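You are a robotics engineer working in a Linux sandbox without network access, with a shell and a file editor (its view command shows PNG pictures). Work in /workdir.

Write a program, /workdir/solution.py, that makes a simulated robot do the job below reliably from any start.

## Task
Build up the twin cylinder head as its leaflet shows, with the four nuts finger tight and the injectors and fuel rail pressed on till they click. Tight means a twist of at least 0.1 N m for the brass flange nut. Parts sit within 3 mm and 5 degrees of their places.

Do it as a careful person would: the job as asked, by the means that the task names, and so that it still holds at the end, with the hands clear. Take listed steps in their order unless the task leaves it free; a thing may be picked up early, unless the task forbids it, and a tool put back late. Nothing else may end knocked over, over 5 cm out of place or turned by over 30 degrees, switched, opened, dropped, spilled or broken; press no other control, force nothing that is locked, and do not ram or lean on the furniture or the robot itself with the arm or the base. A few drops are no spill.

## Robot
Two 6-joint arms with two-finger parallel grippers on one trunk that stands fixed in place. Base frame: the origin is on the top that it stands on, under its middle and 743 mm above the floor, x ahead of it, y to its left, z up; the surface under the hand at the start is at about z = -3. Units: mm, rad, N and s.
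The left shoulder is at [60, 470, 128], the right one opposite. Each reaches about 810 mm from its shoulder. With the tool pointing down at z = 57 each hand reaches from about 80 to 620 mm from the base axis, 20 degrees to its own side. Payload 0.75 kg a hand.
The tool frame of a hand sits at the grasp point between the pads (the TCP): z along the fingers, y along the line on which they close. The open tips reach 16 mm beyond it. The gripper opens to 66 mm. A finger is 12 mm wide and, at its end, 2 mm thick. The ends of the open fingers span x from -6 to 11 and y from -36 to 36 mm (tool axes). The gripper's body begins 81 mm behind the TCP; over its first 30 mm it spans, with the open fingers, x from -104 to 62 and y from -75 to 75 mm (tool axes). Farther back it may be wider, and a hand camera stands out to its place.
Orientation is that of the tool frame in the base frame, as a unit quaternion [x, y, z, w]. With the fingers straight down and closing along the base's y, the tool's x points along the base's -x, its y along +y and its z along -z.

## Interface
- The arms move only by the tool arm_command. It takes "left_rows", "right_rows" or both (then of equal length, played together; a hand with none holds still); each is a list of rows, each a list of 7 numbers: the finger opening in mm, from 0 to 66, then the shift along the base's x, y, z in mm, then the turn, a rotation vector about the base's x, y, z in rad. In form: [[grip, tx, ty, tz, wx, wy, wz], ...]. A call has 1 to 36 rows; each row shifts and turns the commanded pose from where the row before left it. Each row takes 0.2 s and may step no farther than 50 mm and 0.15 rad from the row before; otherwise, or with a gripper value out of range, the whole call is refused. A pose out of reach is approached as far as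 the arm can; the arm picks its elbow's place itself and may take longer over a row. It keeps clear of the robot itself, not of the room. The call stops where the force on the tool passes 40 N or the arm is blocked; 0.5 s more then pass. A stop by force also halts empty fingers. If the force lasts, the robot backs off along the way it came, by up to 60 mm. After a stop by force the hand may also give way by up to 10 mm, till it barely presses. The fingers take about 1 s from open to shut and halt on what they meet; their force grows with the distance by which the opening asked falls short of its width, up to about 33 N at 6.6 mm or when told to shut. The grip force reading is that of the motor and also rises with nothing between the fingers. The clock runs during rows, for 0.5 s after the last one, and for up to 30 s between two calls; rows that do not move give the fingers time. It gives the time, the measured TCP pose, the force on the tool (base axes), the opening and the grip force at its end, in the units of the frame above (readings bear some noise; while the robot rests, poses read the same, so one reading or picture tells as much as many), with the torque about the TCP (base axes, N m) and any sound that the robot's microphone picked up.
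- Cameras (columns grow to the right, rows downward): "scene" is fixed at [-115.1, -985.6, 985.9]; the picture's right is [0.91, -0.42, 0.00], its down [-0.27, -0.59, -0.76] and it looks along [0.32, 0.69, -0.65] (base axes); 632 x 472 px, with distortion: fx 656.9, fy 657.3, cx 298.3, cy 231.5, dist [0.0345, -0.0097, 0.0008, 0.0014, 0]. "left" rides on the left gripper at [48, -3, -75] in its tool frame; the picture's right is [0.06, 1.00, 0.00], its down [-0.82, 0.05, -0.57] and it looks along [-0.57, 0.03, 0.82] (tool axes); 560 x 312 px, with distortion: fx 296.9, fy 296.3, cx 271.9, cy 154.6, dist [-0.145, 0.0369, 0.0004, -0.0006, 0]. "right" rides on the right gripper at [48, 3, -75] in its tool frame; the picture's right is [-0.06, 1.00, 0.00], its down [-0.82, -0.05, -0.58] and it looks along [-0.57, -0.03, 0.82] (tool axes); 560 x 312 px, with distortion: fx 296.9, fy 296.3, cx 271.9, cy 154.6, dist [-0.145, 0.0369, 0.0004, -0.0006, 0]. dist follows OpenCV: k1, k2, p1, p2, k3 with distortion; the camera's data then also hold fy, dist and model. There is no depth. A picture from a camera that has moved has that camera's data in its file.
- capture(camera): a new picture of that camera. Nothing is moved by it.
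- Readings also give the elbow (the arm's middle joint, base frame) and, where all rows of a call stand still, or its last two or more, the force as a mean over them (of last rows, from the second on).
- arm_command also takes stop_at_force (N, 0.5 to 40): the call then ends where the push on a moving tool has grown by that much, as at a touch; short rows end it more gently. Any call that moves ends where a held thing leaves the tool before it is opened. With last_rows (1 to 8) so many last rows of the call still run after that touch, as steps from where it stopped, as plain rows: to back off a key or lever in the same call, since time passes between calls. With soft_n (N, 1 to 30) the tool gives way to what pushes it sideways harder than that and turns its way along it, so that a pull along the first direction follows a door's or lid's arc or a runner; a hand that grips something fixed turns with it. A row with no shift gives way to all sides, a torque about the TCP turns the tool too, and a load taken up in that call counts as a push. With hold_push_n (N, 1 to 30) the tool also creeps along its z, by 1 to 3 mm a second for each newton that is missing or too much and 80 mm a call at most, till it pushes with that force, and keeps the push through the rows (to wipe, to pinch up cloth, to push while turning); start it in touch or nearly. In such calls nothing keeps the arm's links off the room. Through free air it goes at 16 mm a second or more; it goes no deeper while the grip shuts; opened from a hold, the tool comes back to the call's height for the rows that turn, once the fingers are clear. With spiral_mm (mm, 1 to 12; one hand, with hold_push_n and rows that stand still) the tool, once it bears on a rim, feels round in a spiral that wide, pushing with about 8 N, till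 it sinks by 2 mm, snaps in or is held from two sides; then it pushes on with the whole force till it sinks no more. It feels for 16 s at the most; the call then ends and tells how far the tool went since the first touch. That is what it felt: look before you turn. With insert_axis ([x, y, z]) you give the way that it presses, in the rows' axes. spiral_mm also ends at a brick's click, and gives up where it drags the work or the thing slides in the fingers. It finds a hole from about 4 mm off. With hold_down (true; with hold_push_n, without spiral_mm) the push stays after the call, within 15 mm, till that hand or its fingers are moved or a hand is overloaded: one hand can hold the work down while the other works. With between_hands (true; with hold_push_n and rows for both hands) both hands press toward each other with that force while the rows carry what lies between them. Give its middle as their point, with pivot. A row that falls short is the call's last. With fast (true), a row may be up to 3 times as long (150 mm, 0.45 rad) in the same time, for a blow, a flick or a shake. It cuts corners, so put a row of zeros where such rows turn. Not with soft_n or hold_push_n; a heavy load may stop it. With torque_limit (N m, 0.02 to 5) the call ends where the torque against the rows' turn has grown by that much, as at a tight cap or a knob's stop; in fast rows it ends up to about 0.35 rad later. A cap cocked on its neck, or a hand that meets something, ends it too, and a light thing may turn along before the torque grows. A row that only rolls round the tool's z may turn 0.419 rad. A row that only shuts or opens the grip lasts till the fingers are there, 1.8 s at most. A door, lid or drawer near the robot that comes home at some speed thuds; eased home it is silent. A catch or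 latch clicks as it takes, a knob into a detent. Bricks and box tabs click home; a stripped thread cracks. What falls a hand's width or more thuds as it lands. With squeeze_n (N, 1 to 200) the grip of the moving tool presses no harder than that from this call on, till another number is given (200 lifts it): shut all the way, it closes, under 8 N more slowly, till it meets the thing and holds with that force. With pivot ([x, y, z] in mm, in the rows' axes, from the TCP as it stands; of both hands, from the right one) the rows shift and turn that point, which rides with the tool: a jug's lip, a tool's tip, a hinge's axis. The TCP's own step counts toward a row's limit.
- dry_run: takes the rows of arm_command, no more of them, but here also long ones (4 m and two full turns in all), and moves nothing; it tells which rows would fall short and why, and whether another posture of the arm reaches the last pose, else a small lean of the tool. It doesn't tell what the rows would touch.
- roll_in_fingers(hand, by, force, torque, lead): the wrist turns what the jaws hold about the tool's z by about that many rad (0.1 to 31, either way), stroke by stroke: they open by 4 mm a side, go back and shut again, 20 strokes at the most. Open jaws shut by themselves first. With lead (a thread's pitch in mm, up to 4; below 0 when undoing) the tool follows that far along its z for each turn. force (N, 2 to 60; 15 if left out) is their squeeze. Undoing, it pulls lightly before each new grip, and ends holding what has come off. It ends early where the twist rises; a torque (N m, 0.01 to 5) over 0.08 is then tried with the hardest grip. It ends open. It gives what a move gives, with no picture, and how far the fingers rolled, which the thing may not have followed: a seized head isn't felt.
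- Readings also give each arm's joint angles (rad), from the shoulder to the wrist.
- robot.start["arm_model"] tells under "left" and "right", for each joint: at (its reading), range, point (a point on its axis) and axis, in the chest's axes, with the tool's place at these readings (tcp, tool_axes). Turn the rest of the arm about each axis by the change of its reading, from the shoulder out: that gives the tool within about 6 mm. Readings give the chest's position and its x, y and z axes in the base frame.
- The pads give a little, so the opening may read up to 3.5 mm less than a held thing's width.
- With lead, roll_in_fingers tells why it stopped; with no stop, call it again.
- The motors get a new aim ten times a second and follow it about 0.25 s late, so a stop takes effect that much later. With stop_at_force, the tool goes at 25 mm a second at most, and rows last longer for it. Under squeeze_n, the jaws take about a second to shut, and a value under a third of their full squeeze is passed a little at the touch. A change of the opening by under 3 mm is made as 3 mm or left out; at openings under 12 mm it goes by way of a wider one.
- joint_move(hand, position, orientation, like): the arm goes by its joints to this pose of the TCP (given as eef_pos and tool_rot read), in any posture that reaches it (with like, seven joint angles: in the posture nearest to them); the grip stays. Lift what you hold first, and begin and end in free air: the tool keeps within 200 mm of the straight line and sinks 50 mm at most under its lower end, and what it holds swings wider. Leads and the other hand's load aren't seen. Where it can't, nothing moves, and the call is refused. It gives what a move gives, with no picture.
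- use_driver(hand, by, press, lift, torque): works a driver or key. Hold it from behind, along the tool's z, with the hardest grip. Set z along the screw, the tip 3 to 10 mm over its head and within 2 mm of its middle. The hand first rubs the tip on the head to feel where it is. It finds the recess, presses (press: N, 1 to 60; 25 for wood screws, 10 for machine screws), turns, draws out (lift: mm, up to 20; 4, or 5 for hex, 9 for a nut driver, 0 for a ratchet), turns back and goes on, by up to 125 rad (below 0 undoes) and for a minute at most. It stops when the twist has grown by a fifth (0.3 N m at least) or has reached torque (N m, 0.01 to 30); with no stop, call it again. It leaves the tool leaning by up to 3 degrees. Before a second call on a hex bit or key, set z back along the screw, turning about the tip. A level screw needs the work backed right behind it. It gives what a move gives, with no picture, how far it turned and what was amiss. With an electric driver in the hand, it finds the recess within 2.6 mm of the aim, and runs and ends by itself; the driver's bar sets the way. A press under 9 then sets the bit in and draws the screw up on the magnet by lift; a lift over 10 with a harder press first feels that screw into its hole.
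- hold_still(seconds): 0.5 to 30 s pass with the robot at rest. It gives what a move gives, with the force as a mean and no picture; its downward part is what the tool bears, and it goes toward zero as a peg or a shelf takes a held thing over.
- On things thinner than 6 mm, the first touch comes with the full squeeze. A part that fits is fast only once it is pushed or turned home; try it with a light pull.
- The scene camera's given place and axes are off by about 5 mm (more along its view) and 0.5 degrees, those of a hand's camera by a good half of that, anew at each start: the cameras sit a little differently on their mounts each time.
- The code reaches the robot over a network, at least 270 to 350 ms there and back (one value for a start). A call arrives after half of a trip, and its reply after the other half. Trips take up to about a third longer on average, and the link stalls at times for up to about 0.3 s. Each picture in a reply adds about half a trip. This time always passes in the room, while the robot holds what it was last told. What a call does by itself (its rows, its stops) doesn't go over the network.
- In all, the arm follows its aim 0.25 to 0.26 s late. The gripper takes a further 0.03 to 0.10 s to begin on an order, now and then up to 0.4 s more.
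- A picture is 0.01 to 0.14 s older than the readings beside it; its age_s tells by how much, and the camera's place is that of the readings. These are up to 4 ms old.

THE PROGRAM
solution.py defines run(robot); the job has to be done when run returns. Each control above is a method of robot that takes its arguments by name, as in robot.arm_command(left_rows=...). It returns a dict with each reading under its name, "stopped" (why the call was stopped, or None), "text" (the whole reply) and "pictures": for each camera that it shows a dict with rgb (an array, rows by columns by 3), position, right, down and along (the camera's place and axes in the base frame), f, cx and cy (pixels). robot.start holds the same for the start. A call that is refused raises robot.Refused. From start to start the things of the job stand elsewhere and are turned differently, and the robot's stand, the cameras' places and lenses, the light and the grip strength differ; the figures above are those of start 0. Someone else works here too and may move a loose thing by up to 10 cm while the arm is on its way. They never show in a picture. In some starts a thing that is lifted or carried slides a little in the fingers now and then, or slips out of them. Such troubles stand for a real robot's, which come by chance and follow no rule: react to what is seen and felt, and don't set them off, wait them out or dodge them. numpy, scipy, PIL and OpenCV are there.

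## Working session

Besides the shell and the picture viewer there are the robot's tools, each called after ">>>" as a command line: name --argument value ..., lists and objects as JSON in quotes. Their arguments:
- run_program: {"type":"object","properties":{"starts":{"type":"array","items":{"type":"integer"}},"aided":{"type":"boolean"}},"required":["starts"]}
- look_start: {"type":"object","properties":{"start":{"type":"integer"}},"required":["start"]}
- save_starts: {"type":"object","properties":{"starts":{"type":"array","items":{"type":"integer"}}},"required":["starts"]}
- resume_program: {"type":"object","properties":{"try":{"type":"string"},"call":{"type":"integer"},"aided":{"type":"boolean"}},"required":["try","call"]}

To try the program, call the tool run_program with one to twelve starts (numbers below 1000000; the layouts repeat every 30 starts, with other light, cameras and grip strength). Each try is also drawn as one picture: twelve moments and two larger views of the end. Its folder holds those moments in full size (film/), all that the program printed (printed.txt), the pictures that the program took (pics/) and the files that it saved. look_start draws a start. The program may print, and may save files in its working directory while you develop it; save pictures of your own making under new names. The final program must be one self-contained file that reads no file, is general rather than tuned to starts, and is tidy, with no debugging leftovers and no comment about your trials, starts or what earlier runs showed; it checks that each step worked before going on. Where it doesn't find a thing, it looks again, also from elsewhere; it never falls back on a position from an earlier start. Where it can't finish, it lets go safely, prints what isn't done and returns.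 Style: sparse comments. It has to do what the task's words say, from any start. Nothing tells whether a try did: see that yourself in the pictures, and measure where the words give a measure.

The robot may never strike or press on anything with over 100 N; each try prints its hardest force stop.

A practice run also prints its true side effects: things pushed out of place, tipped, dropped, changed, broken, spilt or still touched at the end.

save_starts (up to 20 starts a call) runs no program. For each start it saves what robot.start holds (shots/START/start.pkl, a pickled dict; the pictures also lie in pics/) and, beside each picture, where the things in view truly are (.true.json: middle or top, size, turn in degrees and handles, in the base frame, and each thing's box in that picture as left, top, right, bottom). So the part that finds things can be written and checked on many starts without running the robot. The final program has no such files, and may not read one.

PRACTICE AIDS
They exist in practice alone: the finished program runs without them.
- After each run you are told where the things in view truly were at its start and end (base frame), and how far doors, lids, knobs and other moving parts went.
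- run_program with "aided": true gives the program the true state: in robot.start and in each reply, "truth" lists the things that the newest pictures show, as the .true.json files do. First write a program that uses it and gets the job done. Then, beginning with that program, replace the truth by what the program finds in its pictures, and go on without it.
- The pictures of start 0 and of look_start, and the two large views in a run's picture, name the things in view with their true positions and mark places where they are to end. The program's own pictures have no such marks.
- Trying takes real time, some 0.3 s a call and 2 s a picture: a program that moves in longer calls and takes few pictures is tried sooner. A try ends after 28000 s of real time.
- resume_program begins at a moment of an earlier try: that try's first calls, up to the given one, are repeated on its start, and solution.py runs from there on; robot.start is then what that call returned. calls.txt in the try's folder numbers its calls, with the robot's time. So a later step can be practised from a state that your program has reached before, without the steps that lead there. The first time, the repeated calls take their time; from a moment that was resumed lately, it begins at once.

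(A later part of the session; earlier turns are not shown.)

```bash
cd /workdir; cat src/a_geom.py; cat src/d_shape.py
```

```text
"""Builds up the twin cylinder head: tappets, camshaft, caps, nuts, injectors and fuel rail."""
import collections
import contextlib
import functools
import itertools

import cv2
import numpy as np
from scipy.spatial import ConvexHull
from scipy.spatial.transform import Rotation

# ---------------------------------------------------------------- geometry

EX, EY, EZ = np.eye(3)


def turn(axis, angle):
    """Pose turned about coordinate axis 0, 1 or 2."""
    T = np.eye(4)
    i, j = (axis + 1) % 3, (axis + 2) % 3
    T[i, i] = T[j, j] = np.cos(angle)
    T[j, i] = np.sin(angle)
    T[i, j] = -T[j, i]
    return T


def shift(x=0.0, y=0.0, z=0.0):
    T = np.eye(4)
    T[:3, 3] = x, y, z
    return T


def spin(rotvec):
    T = np.eye(4)
    T[:3, :3] = cv2.Rodrigues(np.asarray(rotvec, float))[0]
    return T


def inv(T):
    out = np.eye(4)
    out[:3, :3] = T[:3, :3].T
    out[:3, 3] = -T[:3, 3] @ T[:3, :3]
    return out


def apply(T, points):
    return np.asarray(points, float) @ T[:3, :3].T + T[:3, 3]


def norm(v):
    return np.linalg.norm(v, axis=-1)


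def unit(v):
    return v / (np.linalg.norm(v, axis=-1, keepdims=True) + 1e-12)


def between(A, B):
    """Shift and rotation vector, in base axes, that lead from pose A to pose B."""
    return np.r_[B[:3, 3] - A[:3, 3], Rotation.from_matrix(B[:3, :3] @ A[:3, :3].T).as_rotvec()]


def moved(T, step):
    out = spin(step[3:]) @ T
    out[:3, 3] = T[:3, 3] + step[:3]
    return out


def ring(radius, count, z=0.0):
    a = np.arange(count) * 2 * np.pi / count
    return np.c_[radius * np.cos(a), radius * np.sin(a), np.full(count, z)]


def grid(*axes):
    return np.stack(np.meshgrid(*axes, indexing="ij"), -1).reshape(-1, len(axes)).astype(float)


DOWN = turn(1, np.pi)

# ---------------------------------------------------------------- kinematics

SIDE = {"left": -1.0, "right": 1.0}
UPPER_ARM, ELBOW_OFFSET, FOREARM, HAND = 300.0, 59.55, 300.0, 199.8
JOINT_LOW = np.array([-2.0, -1.3, 0.45, -2.9, 0.25, -3.0])
JOINT_HIGH = np.array([1.56, 1.19, 2.75, 2.9, 2.16, 3.0])
JOINT_MID = np.array([0.8, 0.4, 1.1, 0.0, 1.6, 0.0])
SHOULDER_TORQUE = 10.7
TIP_X, TIP_Z, OPEN = 3.0, 16.0, 66.0


class Kinematics:
    """One arm: the model that its readings follow, and the true one as far as it is calibrated."""

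    def __init__(self, hand, chest, mount):
        self.side = SIDE[hand]
        self.shoulder = np.array([60.0, -470.0 * self.side, chest[2]])
        self.mount = mount
        self.mat = np.float32([95, 105, 90])  # the mat's colour to this arm's camera
        x, y, z = self.shoulder
        # kind (shift, turn, joint), axis, nominal value or joint number, spread of its error
        self.chain = [
            ("s", 0, x, 1.0), ("s", 1, y, 1.0), ("s", 2, z, 1.0), ("t", 0, 0, .004), ("t", 1, 0, .004),
            ("j", 2, 0, .04), ("t", 0, 0, .004),
            ("j", 1, 1, .015), ("s", 0, ELBOW_OFFSET, 0.5), ("s", 1, 0, 0.5), ("s", 2, UPPER_ARM, 0.7),
            ("t", 0, 0, .003), ("t", 2, 0, .003),
            ("j", 1, 2, .015), ("t", 0, 0, .003), ("s", 2, FOREARM, 0.7),
            ("j", 2, 3, .04), ("t", 0, 0, .004),
            ("j", 1, 4, .04), ("t", 0, 0, .005), ("s", 0, 0, 0.3), ("s", 1, 0, 0.3), ("s", 2, HAND, 1.0),
            ("j", 2, 5, .04)]
        self.tool_at = len(self.chain)
        self.chain += [("s", a, 0, 2.0) for a in range(3)] + [("t", a, 0, .004) for a in range(3)]
        # After the chain's errors come each joint's gain error and its sag under gravity.
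        self.spread = np.r_[[c[3] for c in self.chain], [.004] * 6, [1e-5, .006, .005, .001, .0015, 1e-5]]
        self.error = np.zeros(len(self.spread))
        self.joint_rows = [i for i, c in enumerate(self.chain) if c[0] == "j"]

    def frames(self, q):
        """Elbow, wrist and tool as the readings have them."""
        s = self.side
        elbow = shift(*self.shoulder) @ turn(2, s * q[0]) @ turn(1, q[1]) @ shift(ELBOW_OFFSET, 0, UPPER_ARM)
        wrist = elbow @ turn(1, q[2]) @ shift(z=FOREARM)
        return elbow, wrist, wrist @ turn(2, s * q[3]) @ turn(1, q[4]) @ turn(2, s * q[5]) @ shift(z=HAND)

    def read_pose(self, q):
        return self.frames(q)[2]

    def read_joints(self, T):
        """Joint readings for one pose as read, or for many."""
        x, y, z = np.moveaxis(T[..., :3, 3] - HAND * T[..., :3, 2] - self.shoulder, -1, 0)
        upper, crank = np.hypot(ELBOW_OFFSET, UPPER_ARM), np.arctan2(ELBOW_OFFSET, UPPER_ARM)
        c = np.clip((x * x + y * y + z * z - upper ** 2 - FOREARM ** 2) / (2 * upper * FOREARM), -0.84, 0.97)
        bend, heading = np.arccos(c), np.arctan2(y, x)
        lift = np.arctan2(np.hypot(x, y), z) - np.arctan2(FOREARM * np.sin(bend), upper + FOREARM * c)
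        M = Rotation.from_euler("zy", -np.stack([heading, lift + bend], -1)).as_matrix() @ T[..., :3, :3]
        s = self.side
        return np.stack([s * heading, lift - crank, bend + crank, s * np.arctan2(M[..., 1, 2], M[..., 0, 2]),
                         np.arccos(np.clip(M[..., 2, 2], -1, 1)), s * np.arctan2(M[..., 2, 1], -M[..., 2, 0])], -1)

    def strain(self, T):
        """How awkward each of these true poses is; infinite where it is out of reach."""
        q = self.read_joints(T) - self.error[self.joint_rows]
        room = (np.minimum(q - JOINT_LOW, JOINT_HIGH - q) / [0.1, 0.1, 0.3, 1.2, 0.3, 0.3]).min(-1)
        stretch = np.maximum(0.9 - q[..., 2], 0)  # a nearly straight arm holds its height badly
        return np.where(room > 0.1, 3 * np.maximum(1 - room, 0) ** 2 + 30 * stretch ** 2, np.inf)

    def overload(self, T, weight):
        """By how many N m the shoulder is too weak to lift a weight at each of these true poses."""
        lift = self.read_joints(T)[..., 1]
        elbow = ELBOW_OFFSET * np.cos(lift) + UPPER_ARM * np.sin(lift)
        tool, wrist = (norm(T[..., :2, 3] - back * T[..., :2, 2] - self.shoulder[:2]) for back in (0, HAND))
        torque = (0.5 * tool + 1.1 * wrist + 0.9 * elbow) / 120 + weight * tool / 1000
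        return np.maximum(torque - SHOULDER_TORQUE, 0) * (weight > 0)

    def loads(self, q):
        """Each joint's load under gravity, near 1 with the arm stretched out."""
        elbow, wrist, tool = self.frames(np.r_[0, q[1:]])
        e, w = elbow[0, 3] - self.shoulder[0], wrist[0, 3] - self.shoulder[0]
        g = w + 100 * tool[0, 2]
        pull = np.array([-tool[1, 2], tool[0, 2], 0])
        return np.array([0, (g + .6 * w + .9 * e) / 900, (g + .6 * w - 1.6 * e) / 480, self.side * wrist[:3, 2] @ pull,
                         (wrist @ turn(2, self.side * q[3]))[:3, 1] @ pull, 0])

    def true_poses(self, q, twists=False):
        """True tool and camera; on request also how the camera moves with each error."""
        n, load = len(self.chain), self.loads(q)
        true_q = q + self.error[n:n + 6] * (q - JOINT_MID) + self.error[n + 6:] * load
        T, ways, origins = np.eye(4), np.zeros((n, 3)), np.zeros((n, 3))
        for i, (kind, axis, value, _) in enumerate(self.chain):
            if i == self.tool_at:
                tool, T = T, T @ shift(*self.mount[:3, 3])
            sign = self.side if kind == "j" and axis == 2 else 1.0
            amount = sign * ((true_q[value] if kind == "j" else value) + self.error[i])
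            ways[i], origins[i] = sign * T[:3, axis], T[:3, 3]
            T = shift(*(amount * ways[i])) @ T if kind == "s" else T @ turn(axis, amount)
        camera = T @ shift(*-self.mount[:3, 3]) @ self.mount
        if not twists:
            return tool, camera
        slides = np.array([[c[0] == "s"] for c in self.chain])
        tw = np.where(slides, np.c_[ways, 0 * ways], np.c_[np.cross(origins, ways), ways])
        joints = tw[self.joint_rows]
        return tool, camera, np.vstack([tw, joints * (q - JOINT_MID)[:, None], joints * load[:, None]])

    def true_pose(self, q):
        return self.true_poses(q)[0]

    def solve(self, T, rounds=4):
        """Joint readings at which the tool truly has pose T, or comes near it."""
        aim = T
        for _ in range(rounds):
            q = self.read_joints(aim)
            aim = T @ inv(self.true_pose(q)) @ self.read_pose(q)
        return np.clip(self.read_joints(aim), JOINT_LOW, JOINT_HIGH)

    def raised(self, q, height, reach):
        """The same posture with the tool at least so high and the wrist no farther out than reach."""
        _, wrist, tool = self.frames(q)
        rise = max(height - tool[2, 3], 0)
        x, y, z = wrist[:3, 3] - self.shoulder
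        inward = max(1 - min(reach, np.sqrt(max(590 ** 2 - (z + rise) ** 2, 0))) / np.hypot(x, y), 0)
        change = self.read_joints(shift(-inward * x, -inward * y, rise) @ tool) - q
        return np.clip(q + (change + np.pi) % (2 * np.pi) - np.pi, JOINT_LOW, JOINT_HIGH)

    def jacobian(self, q):
        here = self.read_pose(q)
        return np.array([between(here, self.read_pose(q + 1e-5 * e)) for e in np.eye(6)]).T / 1e-5


# ---------------------------------------------------------------- shapes, and fitting them to pictures

def lathe(*profile, sides=24):
    """Corners of a body of revolution about z, from (radius, height) pairs."""
    return np.vstack([ring(radius, sides, z) for radius, z in profile])


class Shape:
    """Convex solids and rims of holes, sampled along their edges and over their faces."""

    def __init__(self, size, solids, rims=(), spacing=2.0):
        hulls = [ConvexHull(points * size) for points, _ in solids]
        self.planes = [np.unique(h.equations.round(4), axis=0) for h in hulls]
        self.solids = [h.points[h.vertices] for h in hulls]
        self.corners = np.vstack(self.solids)
        self.middle = (self.corners.min(0) + self.corners.max(0)) / 2
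        self.radius = norm(self.corners - self.middle).max()
        edges, tones, faces, random = [], [], [], np.random.default_rng(0)
        for number, (hull, (_, tone)) in enumerate(zip(hulls, solids)):
            normals, own = hull.equations[:, :3], []
            for i, k in itertools.product(range(len(normals)), range(3)):
                other = hull.neighbors[i, k]
                if i < other and normals[i] @ normals[other] < 0.9999:
                    a, b = hull.points[np.delete(hull.simplices[i], k)]
                    count = int(norm(b - a) / spacing) + 1
                    own += [(a + (b - a) * (n + .5) / count, (b - a) / count, normals[i], normals[other])
                            for n in range(count)]
            own = np.array(own)
            edges.append(own[self.outside(own[:, 0], number)])
            tones += [tone] * len(edges[-1])
            a, b, c = hull.points[hull.simplices].transpose(1, 0, 2)
            area = np.cumsum(norm(np.cross(b - a, c - a)) / 2)
            which = np.searchsorted(area, np.arange(0, area[-1], 2 * spacing ** 2))
            points = np.einsum("nk,knd->nd", random.dirichlet([1, 1, 1], len(which)), np.array([a, b, c])[:, which])
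            faces.append(np.c_[points, normals[which], np.full(len(which), tone)][self.outside(points, number)])
        faces = np.vstack(faces)
        for T, radius in rims:
            points = apply(T, ring(radius, 20)) * size
            normal = np.tile(T[:3, 2], (20, 1))
            edges.append(np.stack([points, (np.roll(points, -1, 0) - np.roll(points, 1, 0)) / 2, normal, normal], 1))
            tones += [DARK] * 20
            if radius < 10:
                faces = faces[norm(faces[:, :3] - T[:3, 3] * size) > radius * size]
        self.edges, self.tones, self.faces = np.vstack(edges), np.array(tones), faces
        bend = (self.edges[:, 2] * self.edges[:, 3]).sum(1)
        self.sharp = (bend < 0.75) | (bend > 0.9999)

    def outside(self, points, number):
        return np.all([(points @ p[:, :3].T + p[:, 3]).max(1) > (0.02 if n != number else -1)
                       for n, p in enumerate(self.planes)], axis=0)

    def heights(self, pose, xy):
        """Height of the shape's top over each spot."""
        top = np.full(len(xy), -np.inf)
        for planes in self.planes:
            planes = planes @ inv(pose)
            z, upper = -(xy @ planes[:, :2].T + planes[:, 3]) / (planes[:, 2] + 1e-9), planes[:, 2] > -1e-9
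            high = z[:, upper].min(1)
            top = np.where(high > z[:, ~upper].max(1), np.maximum(top, high), top)
        return top

    def unhidden(self, points, eye):
        free = np.ones(len(points), bool)
        for planes in self.planes:
            near = points @ planes[:, :3].T + planes[:, 3] + 0.1
            rate = (eye - points) @ planes[:, :3].T
            crossing = -near / (rate + 1e-9)
            free &= np.where(rate < 0, crossing, 0).max(1) > np.where(rate < 0, 1, crossing).min(1)
        return free

    def seen_edges(self, picture, pose):
        """Points, steps and weights of the edge pieces that a picture would show."""
        eye = apply(inv(pose), picture.eye)
        views = unit(eye - self.edges[:, :1])
        facing = (self.edges[:, 2:] * views).sum(2)
        front = facing > 0
        lit = (front & ((2 * facing[..., None] * self.edges[:, 2:] - views) @ pose[2, :3] > 0.2)).any(1)
        shown = np.flatnonzero((front[:, 0] != front[:, 1]) | (front[:, 0] & self.sharp))
        shown = shown[self.unhidden(self.edges[shown, 0], eye)]
        return self.edges[shown, 0], self.edges[shown, 1], np.where(lit | (self.tones != STEEL), 1, 0.3)[shown]

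    def seen_faces(self, picture, pose):
        """Points, tones and weights of the surface; metal shows its tone only where it mirrors the lights."""
        eye = apply(inv(pose), picture.eye)
        points, normals, tones = self.faces[:, :3], self.faces[:, 3:6], self.faces[:, 6].astype(int)
        views = unit(eye - points)
        facing = (views * normals).sum(1)
        lit = (2 * facing[:, None] * normals - views) @ pose[2, :3] > 0.3
        weights = facing * np.where(lit, 1, np.array([0.02, 0.3, 0.3, 1, 1])[tones]) * np.where(tones == DARK, 0.4, 1)
        shown = np.flatnonzero(facing > 0.3)
        shown = shown[self.unhidden(points[shown], eye)]
        return points[shown], tones[shown], weights[shown]


def trace(picture, pose, points, steps):
    """Pixels, normals and lengths of edge pieces."""
    uv = picture.project(apply(pose, points))
    along = picture.project(apply(pose, points + 0.1 * steps)) - uv
    longest = 1.2 * picture.focal[0] * norm(steps) / norm(apply(pose, points) - picture.eye)
    return uv, unit(along)[:, ::-1] * [1, -1], np.minimum(10 * norm(along), longest)


def agreement(shape, picture, pose, shifts=np.zeros((1, 3)), slack=1, most=400):
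    """How well a picture shows the shape at each shifted pose (0 to 1)."""
    points, steps, worth = shape.seen_edges(picture, pose)
    _, normals, lengths = trace(picture, pose, points, steps)
    ways = np.round(np.arctan2(normals[:, 1], normals[:, 0]) * WAYS / np.pi).astype(int) % WAYS
    faces, tones, weights = shape.seen_faces(picture, pose)
    maps, shares = evidence(picture, slack), []
    height, width = picture.clear.shape
    for spots, layers, weight in (faces, WAYS + tones, weights), (points, ways, worth * lengths):
        some = np.searchsorted(np.cumsum(weight), (np.arange(most) + 0.5) * weight.sum() / most)
        some, weight = np.unique(some[some < len(spots)], return_counts=True)
        spots = apply(pose, spots[some])
        uv = picture.project(spots)
        slope = np.stack([picture.project(spots + e) - uv for e in np.eye(3)], -1).astype(np.float32)
        u, v = ((uv[:, i, None] + 0.5 + slope[:, i] @ shifts.T).astype(np.int32) for i in (0, 1))
        cells = np.clip(v, 0, height - 1) * width + np.clip(u, 0, width - 1)
        in_view = weight @ picture.clear.ravel()[cells] / most
        shares.append(weight @ maps.ravel()[cells + layers[some, None] * height * width] / 255 / most
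                      / np.maximum(in_view, 0.3))
    return shares[1] * (0.25 + 0.75 * shares[0])


def edge_offsets(picture, uv, normals, reach):
    """Distance and contrast of the likeliest edge along each normal."""
    offsets = np.arange(-reach - 1, reach + 1.01, 0.5)
    at = uv[:, None] + normals[:, None] * offsets[:, None]
    side = (normals[:, ::-1] * [1, -1])[:, None]
    values = sum(sample(picture.smooth, at + s * side) for s in (-1, 0, 1)) / 3
    slope = norm(values[:, 2:] - values[:, :-2]) / (values.mean((1, 2))[:, None] + 40)
    offsets = offsets[1:-1]
    peak = np.pad((slope[:, 1:-1] >= slope[:, :-2]) & (slope[:, 1:-1] > slope[:, 2:]), ((0, 0), (1, 1)))
    peak &= sample(picture.clear, at[:, 1:-1]) > 0.99
    merit = peak * slope / (slope + 0.15) * np.exp(-(offsets / reach) ** 2)
    rows, best = np.arange(len(uv)), np.clip(merit.argmax(1), 1, len(offsets) - 2)
    a, b, c = (slope[rows, best + i] for i in (-1, 0, 1))
    return offsets[best] + 0.25 * np.clip((c - a) / (2 * b - a - c + 1e-9), -1, 1), b * peak[rows, best]


def crispness(shape, picture, pose, focus=None):
    """The share of the shape's edges in view that lie right on an edge of the picture."""
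    points, steps, worth = shape.seen_edges(picture, pose)
    uv, normals, lengths = trace(picture, pose, points, steps)
    miss, contrast = edge_offsets(picture, uv, normals, 3)
    weights = (focus(points) if focus else worth) * lengths * sample(picture.clear, uv)
    return weights @ (np.minimum(contrast / 0.12, 1) * np.exp(-miss ** 2 / 2)) / (weights.sum() + 1e-6)


def leeway(spread, axes=np.eye(3)):
    """Columns of the moves by which a pose may be off: along three axes and about them."""
    return np.kron(np.eye(2), axes) * spread


def edge_equations(shape, picture, pose, reach):
    """For each edge piece: how it moves with the pose, how far it misses its edge in the picture, and its weight."""
    points, steps, worth = shape.seen_edges(picture, pose)
    uv, normals, lengths = trace(picture, pose, points, steps)
    misses, contrast = edge_offsets(picture, uv, normals, reach)
    points = apply(pose, points)
    slope = np.stack([((picture.project(points + 0.01 * e) - uv) * normals).sum(1) for e in np.eye(3)], 1) * 100
    weights = worth * lengths * np.minimum(contrast / 0.15, 1) ** 2
    return np.c_[slope, np.cross(points - apply(pose, shape.middle), slope), misses, weights / (10 + weights.sum() / 20)]


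def refine(shape, pictures, pose, freedom, reaches=(5, 4, 3, 2, 2)):
    """Move a pose, within its freedom, till the shape's edges lie on those of the pictures."""
    total = np.zeros(freedom.shape[1])
    for reach in reaches:
        equations = np.vstack([edge_equations(shape, picture, pose, reach) for picture in pictures])
        rows, misses, weights = equations[:, :6] @ freedom, equations[:, 6], equations[:, 7]
        step = 0 * total
        for width in (0.8 * reach, 0.5 * reach, 0.35 * reach):
            weighted = rows.T * weights / (1 + ((misses - rows @ step) / width) ** 2) ** 2
            step = np.linalg.solve(weighted @ rows + np.eye(len(total)), weighted @ misses - total)
        total += step
        step, middle = freedom @ step, apply(pose, shape.middle)
        pose = shift(*(middle + step[:3])) @ spin(step[3:]) @ shift(*-middle) @ pose
    return pose


def search(shape, pictures, poses, reach, ways, keep=2):
    """The likeliest of these poses, each shifted along one or two ways by up to reach."""
    scale = pictures[0].focal[0] / norm(apply(poses[0], shape.middle) - pictures[0].eye)
    slack = int(np.clip(max(shape.radius / 25, reach / 12) * scale + 0.5, 1, 3))
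    pace = 1.2 * slack / scale
    shifts = grid(*[pace * np.arange(-int(reach / pace), int(reach / pace) + 1)] * len(ways)) @ ways
    shifts = shifts[norm(shifts) <= reach]
    scores = np.sum([[agreement(shape, picture, pose, shifts, slack, 120) for pose in poses] for picture in pictures], 0)
    scores *= 1 - 0.05 * (norm(shifts) / reach) ** 2
    return [shift(*shifts[scores[i].argmax()]) @ poses[i] for i in np.argsort(-scores.max(1))[:keep]]
```

```bash
cd /workdir; cat src/f_find.py; cat dev/full.py; cat dev/sm.py; cat dev/tplan.py
```

```text
# ---------------------------------------------------------------- finding parts

ROOM_LOW, ROOM_HIGH, CELL = np.array([-60.0, -760.0]), np.array([840.0, 760.0]), 2.0


def mosaic(pictures, tone, z):
    """Plan of a tone at the level z, mostly from the steepest views of each spot."""
    xs, ys = (np.arange(a + 1.5 * CELL, b, 4 * CELL) for a, b in zip(ROOM_LOW, ROOM_HIGH))
    points = grid(xs, ys, [z]).reshape(len(xs), len(ys), 3)
    total, count = 0.0, 1e-3
    for picture in pictures:
        coarse = np.dstack([picture.project(points), unit(picture.eye - points)[..., 2] ** 4])
        u, v, weight = cv2.split(cv2.resize(coarse.astype(np.float32), None, fx=4, fy=4))
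        total = total + weight * cv2.remap(picture.tones[tone], u, v, cv2.INTER_LINEAR) / 255
        count = count + weight * cv2.remap(picture.clear, u, v, cv2.INTER_NEAREST)
    return total / count


def grow(image, mm):
    cells = 2 * int(round(mm / CELL)) + 1
    return cv2.dilate(image, cv2.getStructuringElement(cv2.MORPH_ELLIPSE, (cells, cells)))


def cells(points):
    index = np.rint((np.clip(points[..., :2], ROOM_LOW, ROOM_HIGH - CELL) - ROOM_LOW) / CELL).astype(np.int32)
    return index[..., 0], index[..., 1]


def footprint(points, half):
    patch = np.zeros((2 * half + 1,) * 2, np.float32)
    patch[tuple((points[:, :2] / CELL + half).round().astype(int).T)] = 1
    return cv2.morphologyEx(patch, cv2.MORPH_CLOSE, np.ones((5, 5)))


def likeness(shape, pictures, pose):
    return np.mean([agreement(shape, picture, pose) for picture in pictures])


def locate(kind, pictures, poses, reach, spread=None, keep=2):
    """Likeness and pose of the best fit near any of these poses."""
    fits = []
    for pose in search(kind.shape, pictures, poses, reach, [EX, EY], keep):
        for _ in range(2):
            pose = refine(kind.shape, pictures, pose, kind.freedom(pose, spread))
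        fits.append((likeness(kind.shape, pictures, pose), pose))
    return max(fits, key=lambda fit: fit[0])


def locate_seated(kind, pictures, seat):
    """The same for a part on its seat, unless it is plainly better seen over it, square or cocked."""
    middle, tilt = shift(*kind.shape.middle), 4 / kind.shape.radius
    cocked = [np.eye(4)] + [middle @ spin(way) @ inv(middle) for way in ring(tilt, 6 if tilt > 0.15 else 4)]
    spread = (0.6, 0.6, 2, max(kind.lying[3], 0.03), 0.03, 0.05)
    yaws = np.arange(36 if isinstance(kind, Injector) else 1) * np.pi / 18
    low = locate(kind, pictures, [shift(z=z) @ seat @ turn(2, yaw) for z in (0, 2) for yaw in yaws], 1.5, spread)
    raised = [shift(z=z) @ seat @ T for z in np.arange(4, kind.entry + 3, 2) for T in cocked]
    high = locate(kind, pictures, raised, 2.5, spread, 4)
    score, pose = high if high[0] > 1.15 * low[0] else low
    return score, kind.polish(pictures, pose)


def locate_gripped(shape, picture, pose):
    """The pose of a part on which the fingers have just closed."""
    axes = picture.tool[:3, :3]
    along = unit(np.cross(axes[:, 1], EZ))
    freedom = np.c_[leeway((.25, .5, .25, .03, .005, .02), axes), np.r_[1.5 * along, 0, 0, 0]]
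    fits = [refine(shape, [picture], shift(*distance * along) @ pose, freedom) for distance in (0, -1.5, 1.5)]
    return fits[np.argmax([crispness(shape, picture, fit) for fit in fits] * np.array([1.1, 1, 1]))]


def locate_held(shape, picture, pose, sag):
    """The same pose again, unless the part has plainly slid (down, or along sag in tool axes) or even pivoted."""
    axes, tip = picture.tool[:3, :3], picture.tool @ shift(TIP_X, 0, TIP_Z - 4)
    tight = leeway((.25, .25, .25, .005, .005, .005), axes)
    ways = np.array([sag, -axes[2]]) * [1, 0, 1] @ axes.T
    sliding = np.c_[tight * [3, 1, 3, 1, 1, 1], 2 * np.c_[ways, 0 * ways].T]
    pivoting = np.c_[sliding, 0.03 * np.r_[np.cross(axes[:, 1], apply(pose, shape.middle) - tip[:3, 3]), axes[:, 1]]]
    angles = both(*np.arange(0, 0.25 + shape.radius / 800, 2.3 / max(shape.radius, 30)))
    pivoted = [tip @ turn(1, angle) @ inv(tip) @ pose for angle in angles]
    fits = [(crispness(shape, picture, refine(shape, [picture], pose, tight, (2, 2))), pose)]
    for poses, freedom, doubt in ([pose], sliding, 0.12), (pivoted, pivoting, 0.17):
        for start in search(shape, [picture], poses, 10, ways, 3) + [pose]:
            fit = refine(shape, [picture], start, freedom)
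            angle = norm(between(pose, fit)[3:])
            fits.append((crispness(shape, picture, fit) - doubt - 20 * angle / max(shape.radius, 50), fit))
    return max(fits, key=lambda fit: fit[0])[1]


class Survey:
    """Pictures of the bench, and what can be found in them."""

    def __init__(self, head, pictures):
        self.head, self.pictures, self.casting = head, pictures, head_shape(head.size)
        self.bare = (mosaic(pictures, MAT, head.bench) > 0.3).astype(np.uint8)
        self.on_mat = np.uint8(cv2.blur(self.bare.astype(np.float32), (45, 45)) > 0.08)
        self.cradle = self.find_cradle()
        self.on_mat[cells(apply(self.cradle, grid(np.arange(-140, 140), np.arange(-100, 100), [0])))] = 1
        outline = (apply(head.pose, self.casting.corners)[:, 1::-1] - ROOM_LOW[::-1]) / CELL
        cv2.fillConvexPoly(self.on_mat, cv2.convexHull(outline.astype(np.int32)), 0)

    def find_cradle(self):
        """The camshaft's cradle, which is bolted down square to the head, off its gear end."""
        outline = np.vstack([grid(np.linspace(-117, 117, 24), both(31), [0]), grid(both(117), both(0, 10, 20), [0])])
        outward = 5 * np.trunc(outline / [117, 31, 1])
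        spots = grid(np.arange(-100, 100, CELL), np.arange(170, 330, CELL), [-DECK_HEIGHT * self.head.size])
        outer, inner = (self.bare[cells(apply(self.head.pose, spots[:, None] + outline * self.head.size + step))].mean(1)
                        for step in (2 * outward, -outward))
        return self.head.pose @ shift(*spots[outer - inner > (outer - inner).max() - 0.08].mean(0))

    def guesses(self, kind, rest, level, count):
        """Places and turns at which a patch of the part's tone has its outline."""
        faces = kind.shape.faces
        upward = faces[:, 3:6] @ rest[2, :3] > (0.6 if kind.tone == STEEL else 0.1)
        top = apply(rest, faces[upward & (faces[:, 6] == kind.tone), :3])
        plan = mosaic(self.pictures, kind.tone, level + top[:, 2].mean())
        half, steps = int((kind.shape.radius + 14) / CELL), int(kind.shape.radius / 2) + 1
        best, yaws = np.zeros_like(plan), np.zeros_like(plan)
        for yaw in np.arange(steps) * 2 * np.pi / steps:
            body = footprint(apply(turn(2, yaw) @ rest, faces[:, :3]), half)
            window = grow(body, kind.surround) / grow(body, kind.surround).sum()
            patch = cv2.blur(footprint(apply(turn(2, yaw), top), half), (3, 3))
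            patch -= (patch * window).sum()
            spread = cv2.filter2D(plan ** 2, -1, window) - cv2.filter2D(plan, -1, window) ** 2
            response = cv2.filter2D(plan, -1, patch * window) / np.sqrt((spread + 0.01) * (patch ** 2 * window).sum())
            response *= 1 - cv2.filter2D(self.bare, cv2.CV_32F, body / body.sum())
            yaws[response > best] = yaw
            best = np.maximum(best, response)
        peaks = np.argwhere((best >= grow(best, 8 + kind.shape.radius / 10)) & (best > 0.15) & (self.on_mat > 0))
        peaks = peaks[np.argsort(-best[tuple(peaks.T)])[:count]]
        return [shift(*(ROOM_LOW + CELL * peak), level) @ turn(2, yaws[tuple(peak)]) for peak in peaks]

    def witnesses(self, shape, pose, count=3):
        """The pictures with the fullest, nearest and steepest view of a shape."""
        points = apply(pose, shape.faces[::len(shape.faces) // 30 + 1, :3])
        middle, back, merits = points.mean(0), inv(self.head.pose), []
        for picture in self.pictures:
            seen = picture.sees(points)
            if seen.any():
                seen &= self.casting.unhidden(apply(back, points + 2 * EZ), apply(back, picture.eye))
            merits.append(seen.mean() ** 4 * (picture.eye[2] - middle[2]) ** 2 / norm(picture.eye - middle) ** 3)
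        return [self.pictures[i] for i in np.argsort(merits)[::-1][:count] if merits[i] > 0.3 * max(merits)]

    def find(self, kind, rests):
        """Likeness and pose of all that looks like this sort of part, the best first."""
        found, shape = [], kind.shape
        yaws = (np.array([[0], [np.pi]]) + np.array([-1, 0, 1]) * 5 / shape.radius).ravel()
        for rest in rests:
            for guess in self.guesses(kind, rest, self.head.bench, 8):
                poses, reach = [guess @ turn(2, yaw) @ rest for yaw in yaws], max(10, shape.radius / 2.3)
                fits = [locate(kind, [view], poses, reach) for view in self.witnesses(shape, guess @ rest)]
                fits.sort(key=lambda fit: -fit[0])
                if fits:
                    found.append((np.mean([score for score, _ in fits[:2]]), fits[0][1]))
        distinct = []
        for score, pose in sorted(found, key=lambda fit: -fit[0]):
            if all(norm(apply(pose, shape.middle) - apply(other, shape.middle)) > 14 for _, other in distinct):
                distinct.append((score, pose))
        return distinct


SC=[0]
def f1(v): return '['+' '.join(f'{x:.1f}' for x in v)+']'
def pose6(T): d=between(np.eye(4),T); return f1(d[:3])+f1(np.degrees(d[3:]))
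def tru(part,frame=None):
    tr=[t for t in RB[0].truth or [] if t['name'].endswith(part.kind.name)]
    if not tr: return ''
    t=min(tr,key=lambda t:norm(t['centre']-part.middle)); return f"truth-mine {f1(t['centre']-part.middle)} tilt {t['tilt']} yaw {t['yaw']}"
def hook(cls,name,after=None,before=None):
    f=getattr(cls,name)
    def g(s,*a,**k):
        if before: before(s,*a,**k)
        try: r=f(s,*a,**k)
        except Setback as e:
            if not hasattr(e,'told'): e.told=1; D('SETBACK in',name,':',e)
            raise
        if after: after(s,r,*a,**k)
        return r
    setattr(cls,name,g)
_locate=locate
def locate(*a,**k):
    r=_locate(*a,**k); SC[0]=r[0]; return r
_look=Arm.look
def look(s):
    p=_look(s); s.last=p; TAG('',camera=p.camera,tool=p.tool,gap=p.gap,mat=s.kin.mat,size=JOB[0].head.size if JOB[0].head.state is not None else 1); return p
Arm.look=look
def shown(j,part,tag): TAG(tag,kind=type(part.kind).__name__,pose=part.pose); return f'{likeness(part.kind.shape,[j.arm.last],part.pose):.2f}'
def hp(j,T): return f1(apply(inv(j.head.pose),T[:3,3])/j.head.size)
def save(): pickle.dump(LOG,open('log.pkl','wb'))
hook(Job,'__init__',lambda j,r,robot:(JOB.__setitem__(0,j),RB.__setitem__(0,robot)))
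hook(Job,'explore',lambda j,r:(D('HEAD',f1(j.head.state*[1,1,1,57.3,100]),'pics',len(j.head.pictures),'missing',[j.missing(k) for k in j.kinds]),TAG('explored',state=j.head.state,err=[a.kin.error for a in j.arms]),keep_world(j)))
hook(Job,'install',lambda j,r,k,s:D('DONE',k.name),lambda j,k,s:D('== install',k.name,hp(j,s)))
_install=Job.install
Job.install=lambda j,k,s: any(p.done and np.array_equal(p.seat,s) for p in j.parts) or _install(j,k,s)
hook(Job,'choose',lambda j,r,k,s:D('plan',r[1].arm.hand,f'cost {r[1].cost:.0f} grip {[g is r[1].grip for g in k.grips].index(True)}','from',f1(r[0].middle),'SEAT' if r[1].seats else 'stage '+f1(r[1].target[:3,3])))
hook(Job,'seek',lambda j,r,k,n:D('seek',k.name,f1(n),'missing',j.missing(k),f1(j.parts[-1].middle),f'up {j.parts[-1].pose[2,2]:.1f}'))
hook(Job,'adopt',None,lambda j,k,found,e:j.room and D(' found',' '.join(f'{s:.2f}@{apply(T,k.shape.middle)[0]:.0f},{apply(T,k.shape.middle)[1]:.0f}/{T[2,2]:.0f}' for s,T in found[:6])))
hook(Job,'spot',lambda j,r,p,reach:D(' spot',shown(j,p,'spot'),f1(p.middle-j._m),f'z {apply(p.pose,p.kind.shape.corners)[:,2].min()-j.head.bench:.1f}',tru(p)),lambda j,p,reach:setattr(j,'_m',p.middle))
hook(Job,'pick',None,lambda j,p,m:setattr(j,'_move',m))
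def felt(tag): return lambda j,r,p,*a:D(' '+tag,shown(j,p,tag),f'gap {j.arm.gap-j._move.grip.width:.1f}',pose6(j.held@j._move.grip.pose),'at',hp(j,p.pose),tru(p))
hook(Job,'feel',felt('feel')); hook(Job,'grasp',felt('grasp'))
hook(Job,'sink',lambda j,r,p,t,rise:D(' sink',r,hp(j,j.arm.pose@j.held),RB[0].reply.get(j.arm.hand+'_force','')))
_seated=locate_seated
def locate_seated(kind,picture,seat):
    s,T=_seated(kind,picture,seat); j=JOB[0]; m=shift(*kind.shape.middle); r=between(seat@m,T@m); p=Part(kind,T)
    D(' misfit',shown(j,p,'misfit'),f1(r[:3]@j.head.pose[:3,:3]),f1(np.degrees(r[3:]@j.head.pose[:3,:3])),tru(p)); return s,T
hook(Arm,'stir',lambda a,r,*F:D('  stir',a._at,hp(JOB[0],a.pose@JOB[0].held)),lambda a,*F:setattr(a,'_at',hp(JOB[0],a.pose@JOB[0].held)))
hook(Arm,'press',lambda a,r,F:D('  press',f1(F),hp(JOB[0],a.pose),'gap',a.gap))
hook(Arm,'twist',lambda a,r,ang,*x,**k:ang>0 and D('  twist',f'q6 {a.q[5]:.2f}',hp(JOB[0],a.pose),'gap',a.gap,'STOP' if r else '',[t['centre'][2] for t in RB[0].truth or [] if 'nut' in t['name'] and norm(t['centre']-a.pose[:3,3])<25]))
hook(Job,'sight_nut',lambda j,r,p:D(' sight',shown(j,p,'sight'),f1(p.pose[:3,3]-p.seat[:3,3]),f'yaw {np.degrees(np.arctan2(p.pose[1,0],p.pose[0,0]))%60:.0f}',tru(p)))
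for n in ('lower','bring','start_nut','run_down','inspect','click_home','recover','travel','let_go','carry'): hook(Job,n)
_run=run
def resumed(robot):
    j=restore(robot)
    if j is None: return _run(robot)
    if 'experiment' in globals(): return experiment(j)
    j.explore=lambda: None; globals()['Job']=lambda robot: j; _run(robot)
def run(robot): guarded(resumed,robot)
# short summary of runs: sm.py RUNGLOB
import sys,glob,re
for f in sorted(sum([glob.glob('/workdir/runs/'+a+'*/dev.txt') for a in sys.argv[1:]],[])):
    o=f.split('/')[-2]
    for l in open(f):
        m=re.match(r'\[(\d+) t=(\d+) r=(\d+)\] *(.*)',l)
        if not m: 
            if 'Error' in l: o+=' '+l.strip()
            continue
        n,t=m[1],m[4]
        if t.startswith('== install'): o+=f'\n {n} {t.split()[2][:3]}:'
        elif t.startswith('plan'): w=t.split(); s=f' {w[1][0].upper()}{w[3]}g{w[5]}{"" if "SEAT" in t else "s"}'; o+=s if not o.endswith(s) else ''
        elif t.startswith('SETBACK'): o+=f' [{n} {t[11:50]}]'
        elif t.startswith('sink False'): o+=f' {n}F'
        elif t.startswith('stir'): o+=' ~'
        elif t.startswith('seek'): o+=f' seek{t.split("missing ")[1][0]}'
        elif t.startswith('misfit'):
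            v=re.findall(r'\[(.*?)\]',t); a=[float(x) for x in (v[0]+' '+v[1]).split()]; tl=re.search(r'tilt (\d+)',t)
            o+=f' m{t.split()[1][1:]}/z{a[2]:.0f}/r{max(map(abs,a[3:])):.0f}({tl and tl[1]})'
        elif t.startswith('!'):
            o+=' T' if 'torque' in t else ' snap' if 'snap' in t else f' {n}!'+re.sub(r"stopped in row|hand|'stopped'|the |[{}':!]",'',t)[:50]
        elif t.startswith('HEAD'): o+=' '+t[5:]
        elif t.startswith('end'): o+=f' end {n} t{m[2]} r{m[3]}'
    L=o.split('\n'); print(L[0]); print(' |'.join(L[1:]))
from off import *
import time
KINDS=[Tappet,Camshaft,Cap,Nut,Injector,Rail]
def world(s):
    f=f'/tmp/world{s}.pkl'
    arms,head,pics,truth=quick(s); arms=list(arms.values()); sv=Survey(head,[p for p in pics if p.tag in('start','survey','cal')]); kinds=[K(head.size) for K in KINDS]
    if not os.path.exists(f):
        pickle.dump([sv.find(k,k.rests[:2 if isinstance(k,(Camshaft,Injector)) else 1]) for k in kinds],open(f,'wb'))
    F=pickle.load(open(f,'rb')); parts=[Part(k,T) for k,x in zip(kinds,F) for _,T in x[:len(k.seats)]]
    return arms,head,sv,kinds,parts,F,Room(sv,parts,[a.kin.shoulder for a in arms])
def job_of(s):
    arms,head,sv,kinds,parts,F,room=world(s); j=Job.__new__(Job)
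    j.arms,j.arm,j.head,j.kinds,j.parts,j.survey,j.room=arms,arms[0],head,kinds,parts,sv,room; j.failures=[]; return j
if __name__=='__main__':
  for s in eval(sys.argv[1]):
    j=job_of(s); t0=time.time(); out=[]
    for k in j.kinds:
        o=[k.name[:3]]; side=sum(p.middle[1] for p in j.parts if p.kind is k)
        for seat in sorted(k.seats,key=lambda seat:side*seat[1,3]):
            G=j.head.pose@seat; txt=''
            if len(sys.argv)>2 and k.name[:3] not in sys.argv[2:]:
                p=next(p for p in j.parts if p.kind is k and p.seat is None); p.pose=p.seat=G; continue
            for it in range(4):
                try: p,m=j.choose(k,G)
                except Setback as e: txt+='X'; break
                txt+=m.arm.hand[0].upper()+f'{m.cost:.0f}'; j.arm=m.arm
                if k.weight: txt+=f'(g{[g is m.grip for g in k.grips].index(True)} T{11+m.arm.kin.overload(m.source@m.grip.pose,k.weight):.1f}/{11+m.arm.kin.overload(m.target@m.grip.pose,k.weight):.1f}'+(')' if m.seats else f' to {m.target[0,3]:.0f},{m.target[1,3]:.0f})')
                p.pose=m.target
                if m.seats: break
            p.pose=p.seat=G; o.append(txt)
        if len(o)>1: out.append(' '.join(o))
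    print(s,' | '.join(out),f'{time.time()-t0:.0f}s',flush=True)
```

```bash
cd /workdir; python3 dev/sm.py 032 | cut -c1-1500; ls runs; cat dev/ed.py
```

```text
032_start120 [368.9 -46.9 72.7 0.8 95.3] pics 29 missing [0, 0, 0, 0, 0, 0]
 82 tap: R0g0 m.51/z1/r1(0) | 107 tap: L8g0s R0g0 ~ m.56/z2/r0(0) | 148 tap: L2g2 ~ m.39/z2/r0(0) | 176 tap: L11g7s L0g1 ~ m.26/z1/r1(0) | 223 cam: L8g2 ~ 252!   5 (left ) held thing left tool [252 press : it slipped out of the fingers] m.47/z-1/r33(40) [262 inspect : it doesn't sit right] R5g5 m.49/z-1/r6(6) [295 inspect : it doesn't sit right] R3g0 ~ m.60/z-1/r8(7) [331 inspect : it doesn't sit right] R5g5 m.47/z-1/r2(1) | 367 cap: R7g24 m.59/z-1/r1(0) | 392 cap: R3g23 m.70/z-0/r1(0) | 421 nut: R8g0s L0g0 | 524 nut: R8g0s L0g0 | 628 nut: R1g0 | 706 nut: R9g2s R0g0 | 799 inj: R16g85s ~ L1g2 ~ m.72/z2/r30(0) [857 inspect : it doesn't sit right] R3g3 snap m.58/z1/r0(0) | 893 inj: R23g227s R1g2 ~ 934F ~ snap m.50/z1/r0(0) | 956 fue: R7g64 m.78/z2/r0(0) snap m.81/z1/r0(0) end 1000 t1857 r1451
032_start123 [355.9 -12.9 79.0 -2.1 104.9] pics 28 missing [0, 0, 0, 0, 0, 0]
 82 tap: R3g3 ~ 108F m.29/z2/r0(0) | 121 tap: L1g3 m.47/z2/r0(0) | 149 tap: L0g1 m.21/z-1/r1(0) | 177 tap: L0g0 ~ m.29/z2/r1(0) | 204 cam: L6g1 m.57/z-2/r26(25) [235 inspect : it doesn't sit right] L5g3 m.52/z-1/r7(7) [276 inspect : it doesn't sit right] L7g1 m.56/z-2/r8(7) [314 inspect : it doesn't sit right] L4g0 m.59/z-0/r7(7) | 353 cap: L1g20 m.54/z-0/r1(0) | 381 cap: R1g20 m.64/z0/r1(0) | 412 nut: L0g0 | 489 nut: R8g0s L0g0 | 592 nut: R0g0 | 669 nut: R0g0 | 742 inj: R12g139s L0g3 snap m.52/z2/r1(0) | 798 inj: L19g139s R0g3 ~ 844F ~ m.39/z2/r9(0) [866 inspect : it doesn't sit right] R1g3 snap m.53/z1/r0(0) | 900 fue: R13g65 ~ m.15/z2/r2(5) 937!   4 (right ) force on tool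 passed its limit at 40 m.13/z9/r3(10) [943 inspect : it wasn't where it should be] seek0 L3g74 [1000 spot : it wasn't where it should be] seek1 [1054 choose : it wasn't found] seek0 L29g6s [1107 spot : it wasn't where it should be] seek1 [1160 choose : it wasn't found] seek1 [1211 choose : it wasn't found] seek1 [1260 choose : it wasn't found] seek1 [1311 choose : it wasn't found] [1311 install : fuel rail: it wasn't found] end 1312 t2558 r1922
032_start124 [310.9 -17.1 80.6 -5.9 101.8] pics 28 missing [0, 0, 0, 0, 0, 0]
 80 tap: L2g5 m.65/z1/r1(0) | 106 tap: L1g2 m.50/z2/r1(0) | 132 tap: L1g0 ~ m.43/z2/r0(0) | 157 tap: L1g2 ~ m.32/z2/r0(0) | 182 cam: L5g6 m.61/z-1/r7(7) [211 inspect : it doesn't sit right] L2g7 m.48/z-1/r2(2) | 246 cap: R7g20s L0g20 m.56/z-1/r1(0) | 287 cap: R3g25 m.71/z-1/r1(0) | 319 nut: L1g0 | 401 nut: R7g0s L0g0 | 512 nut: R4g0 | 587 nut: R10g4s R0g0 | 684 inj: R13g139s ~ ~ ~ 709F ~ L1g3 snap m.54/z1/r1(0) | 763 inj: L23g84s L14g132s R1g3 ~ snap m.61/z1/r1(0) | 840 fue: R19g66s L11g73 m.10/z2/r2(10) 892!   3 (left ) force on tool passed its limit at 40  m.23/z0/r1(10) [898 click_home : it didn't click] 911!   4 (left ) force on tool passed its limit at 40  m.23/z1/r1(10) [917 click_home : it didn't click] 930!   4 (left ) force on tool passed its limit at 40  m.23/z1/r1(10) [936 click_home : it didn't click] 949!   4 (left ) force on tool passed its limit at 40  m.21/z0/r1(10) [955 click_home : it didn't click] 969!   3 (left ) force on tool passed its limit at 40  m.21/z1/r1(10) [975 click_home : it didn't click] 989!   3 (left ) force on tool passed its limit at 40  m.24/z6/r4(10) [995 inspect : it doesn't sit right] R0g74 m.76/z2/r0(0) snap m.78/z2/r0(0) end 1041 t1936 r1484
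032_start125 [334.7 41.0 84.1 -0.2 106.4] pics 28 missing [0, 0, 0, 0, 0, 0]
 80 tap: L1g2 91!   6 (left ) held thing left tool [91 pick : it slipped out of the fingers] L1g2 ~ m.54/z1/r1(0) | 119 tap: L0g0 ~ m.48/z2/r1(0) | 143 tap: L0g0 m.49/z1/r1(0) | 167 tap: L3g4 m.20/z-2/r0(0) | 194 cam: L13g15 195!   5 (left ) force on tool passed its limit at 63  [195 travel : the arm was blocked] L13g14 211!   4 (left ) held thing left tool [211 pick : it slipped out of the fingers] L13g14 m.49/z-1/r0(0) | 252 cap: R11g20s L0g20 m.55/z-1/r2(0) | 293 cap: R4g25 m.53/z-1/r1(0) | 318 nut: L0g1 [330 start_nut : the wrist is at its limit] L1g0 | 412 nut: R8g0s L0g0 | 498 nut: R0g0 | 576 nut: R4g0 R5g0 | 650 inj: R12g137s ~ L0g3 ~ snap m.52/z1/r1(0) | 703 inj: R23g84s R12g132s ~ 748F ~ L0g2 L1g2 snap m.75/z0/r0(0) | 791 fue: L12g73 ~ m.79/z2/r0(0) snap m.87/z1/r0(0) end 830 t1636 r1240
002_start1
004_start25
006_start12
006_start20
006_start42
007_start12
008_start12
008_start72
013_start2
013_start3
014_start0
014_start1
014_start10
014_start11
014_start12
014_start13
014_start4
014_start5
014_start6
014_start7
014_start8
014_start9
015_start14
015_start15
015_start16
015_start17
015_start18
015_start19
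015_start20
015_start21
016_start22
016_start23
016_start24
016_start25
016_start26
016_start27
016_start28
016_start29
017_start12
017_start19
018_start1
018_start17
018_start19
018_start23
019_start12
019_start2
019_start29
019_start5
020_start1
020_start12
020_start17
020_start2
020_start29
020_start5
021_start12
021_start17
022_start17
023_start17
024_start12
025_start35
025_start43
025_start52
025_start59
026_start33
026_start35
026_start52
026_start53
027_start52
028_start31
028_start34
028_start37
028_start65
028_start73
028_start82
029_start52
029_start61
029_start65
029_start67
030_start121
030_start125
031_start121
032_start120
032_start123
032_start124
032_start125
def sub(f,a,b):
    f='/workdir/'+f; s=open(f).read(); assert s.count(a)==1,(f,s.count(a),a); open(f,'w').write(s.replace(a,b))
def span(f,a,b,new):
    f='/workdir/'+f; s=open(f).read(); assert s.count(a)==1,(f,s.count(a),a); i=s.index(a); j=s.index(b,i+1) if b else len(s); open(f,'w').write(s[:i]+new+s[j:])
```

```bash
cd /workdir; sed -n 1,140p src/b_pic.py
```

```text
# ---------------------------------------------------------------- pictures

STEEL, DARK, BRASS, GREEN, RED, MAT = range(6)
WAYS = 8


def camera_pose(data):
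    T = shift(*data["position"])
    T[:3, :3] = Rotation.from_matrix(np.array([data["right"], data["down"], data["along"]]).T).as_matrix()
    return T


def finger_sections(gap):
    """Corners of one finger (on the +y side) in sections from its tip to its root."""
    sections = [(TIP_Z, -2.5, 8.5, 0.0, 1.0), (-20, -13, 19, 1.5, 13), (-48, -23, 27, 3, 22),
                (-58, -26, 33, 4, 25), (-68, -28, 35, 5, 25), (-80, -25, 25, 5, 25)]
    return np.array([grid([x0, x1], [gap / 2 + y0, gap / 2 + y1], [z]) for z, x0, x1, y0, y1 in sections])


def sample(image, uv):
    flat = np.asarray(uv, np.float32).reshape(-1, 1, 2)
    parts = [cv2.remap(image, flat[i:i + 30000], None, cv2.INTER_LINEAR) for i in range(0, len(flat), 30000)]
    return np.concatenate(parts).reshape(np.shape(uv)[:-1] + image.shape[2:])


def ramp(values, start, end):
    return np.clip((values - start) / (end - start), 0, 1)


class Picture:
    def __init__(self, data, kin=None, gap=OPEN):
        self.rgb = np.asarray(data["rgb"], np.uint8)
        self.focal = np.array([data["f"], data.get("fy", data["f"])])
        self.centre = np.array([data["cx"], data["cy"]])
        self.dist = np.array(data.get("dist", np.zeros(5)), float)
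        self.kin, self.gap = kin, gap
        self.camera, self.tool = camera_pose(data), None
        self.marks = []
        self.clear = np.ones(self.rgb.shape[:2], np.uint8)
        if kin:
            self.q = kin.read_joints(self.camera @ inv(kin.mount))
            self.slack = np.zeros(6)
            self.update()
            self.mask_fingers()

    def update(self):
        self.tool, self.camera = self.kin.true_poses(self.q + self.slack)

    def mask_fingers(self):
        self.clear[:] = 0
        self.clear[1:-1, 1:-1] = 1
        corners = finger_sections(self.gap)[:5]
        fine = np.concatenate([np.linspace(a, b, 4) for a, b in zip(corners, corners[1:])])
        for side in (1, -1):
            uv = self.project(apply(self.tool, fine * [1, side, 1]))
            for a, b in zip(uv, uv[1:]):
                cv2.fillConvexPoly(self.clear, cv2.convexHull(np.vstack([a, b]).round().astype(np.int32)), 0)
        self.clear = cv2.erode(self.clear, np.ones((3, 3)))

    @property
    @functools.lru_cache(4)
    def smooth(self):
        return cv2.GaussianBlur(self.rgb.astype(np.float32), (0, 0), 0.7)

    @property
    @functools.lru_cache(2)
    def grey(self):
        return self.smooth.mean(2)

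    @property
    @functools.lru_cache(64)
    def tones(self):
        """Maps (0 to 255) of each tone, judged by how the colour differs from the mat's."""
        r, g, b = np.log((self.smooth + 10) / (self.kin.mat + 10)).transpose(2, 0, 1)
        warm, cold = cv2.blur(r - g, (3, 3)), cv2.blur(b - g, (3, 3))
        even = cv2.morphologyEx(cv2.blur(g, (2, 2)), cv2.MORPH_GRADIENT, np.ones((3, 3))) < 0.2
        mat = even & (abs(warm + 0.05) < 0.17) & (abs(cold) < 0.1) & (warm + cold < 0.17) & (abs(g + 0.25) < 0.65)
        maps = [ramp(r, 0.15, 0.45) * ramp(b - g, -0.15, 0) * ramp(r - g, 0.6, 0.45) * ramp(r - g, -0.15, -0.05),
                ramp(g, 0, -0.4) * ramp(r - g, 0.6, 0.45),
                ramp(r - b, 0.15, 0.35) * ramp(b - g, -0.02, -0.12) * ramp(r - g, 0.75, 0.6) * ramp(r - g, -0.05, 0.05),
                ramp(g - np.maximum(r, b) - 0.2 * ramp(g, -0.2, -0.5), 0.05, 0.2),
                ramp(r - g, 0.35, 0.6),
                cv2.morphologyEx(mat * self.clear, cv2.MORPH_OPEN, np.ones((7, 7)))]
        return (255 * np.array(maps)).astype(np.uint8) * self.clear

    @property
    def eye(self):
        return self.camera[:3, 3]

    def pixels(self, local):
        x = local[..., :2] / np.maximum(local[..., 2:], 1e-3)
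        r2 = np.minimum((x * x).sum(-1, keepdims=True), 2.5)
        k1, k2, p1, p2, k3 = self.dist
        skew = np.array([p2, p1])
        x = np.clip(x, -9, 9)
        x = x * (1 + r2 * (k1 + r2 * (k2 + r2 * k3)) + 2 * (x @ skew)[..., None]) + r2 * skew
        return x * self.focal + self.centre

    def project(self, points):
        return self.pixels((points - self.eye) @ self.camera[:3, :3])

    def rays(self, uv):
        x = ((np.asarray(uv, float) - self.centre) / self.focal).reshape(-1, 1, 2)
        x = cv2.undistortPointsIter(x, np.eye(3), self.dist, None, None, (cv2.TERM_CRITERIA_COUNT, 12, 0))[:, 0]
        return (np.c_[x, np.ones(len(x))] @ self.camera[:3, :3].T).reshape(np.shape(uv)[:-1] + (3,))

    def hit(self, uv, z):
        """Where the rays through these pixels meet the level z."""
        rays = self.rays(uv)
        return self.eye + rays * (z - self.eye[2]) / np.minimum(rays[..., 2:], -1e-3)

    def sees(self, points):
        return sample(self.clear, self.project(points)) > 0.99

    def dark_spots(self):
        """Pixel outlines of the round dark spots on light ground."""
        ground = cv2.morphologyEx(self.grey, cv2.MORPH_CLOSE, cv2.getStructuringElement(cv2.MORPH_ELLIPSE, (31, 31)))
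        dark = ((self.grey < 0.62 * ground) & (ground > 50)).astype(np.uint8)
        spots = []
        for outline in cv2.findContours(dark, cv2.RETR_LIST, cv2.CHAIN_APPROX_NONE)[0]:
            area = cv2.contourArea(outline)
            if len(outline) >= 8 and 6 < area < 900:
                _, (a, b), _ = cv2.fitEllipse(outline)
                if area > 0.85 * np.pi * a * b / 4 and b < 3 * a:
                    spots.append(outline[:, 0].astype(float))
        return spots

    def hole_centre(self, T, radius, start=None):
        """Exact pixel of a dark disc's middle that should lie at pose T, or None if it isn't wholly seen."""
        middle = self.project(T[:3, 3])
        circle = ring(1, 24)
        spokes = self.project(apply(T, circle * radius)) - middle
        if norm(spokes).min() < 1.8:
            return None
        uv = middle if start is None else start
        reach = np.linspace(0.45, 1.55, 34)
        basis = circle + EZ
        for _ in range(4):
            at = uv + spokes[:, None] * reach[:, None]
            values = sample(self.grey, at)
```

```bash
cd /workdir; grep -H "slipped out\|slid too far" runs/*/dev.txt | grep SETBACK | sed 's/runs\///; s/\/dev.txt//' | awk '{print $1,$2,$6,$8,$9,$10}' | column -c 200
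```

```text
bash: column: command not found
```

```bash
cd /workdir; for f in runs/0{17,18,19,20,21,25,26,28,29,30,32}*/dev.txt; do awk -v f=$f '/== install/{k=$6} /SETBACK/ && /slipped out|slid too far/{printf "%s %s %s %s %s; ", substr(f,6,12),$1,k,$6,$9}' $f; done; echo
```

```text
019_start2/d [379 nut twist slipped; 020_start1/d [138 tappet pick slipped; 020_start2/d [532 nut twist slipped; 021_start17/ [306 cap pick slipped; 021_start17/ [1033 fuel travel slipped; 029_start52/ [98 camshaft pick slipped; 029_start65/ [98 camshaft travel slipped; 030_start121 [590 nut twist slipped; 030_start125 [163 tappet pick slipped; 032_start120 [252 camshaft press slipped; 032_start125 [91 tappet pick slipped; 032_start125 [211 camshaft pick slipped; 
```

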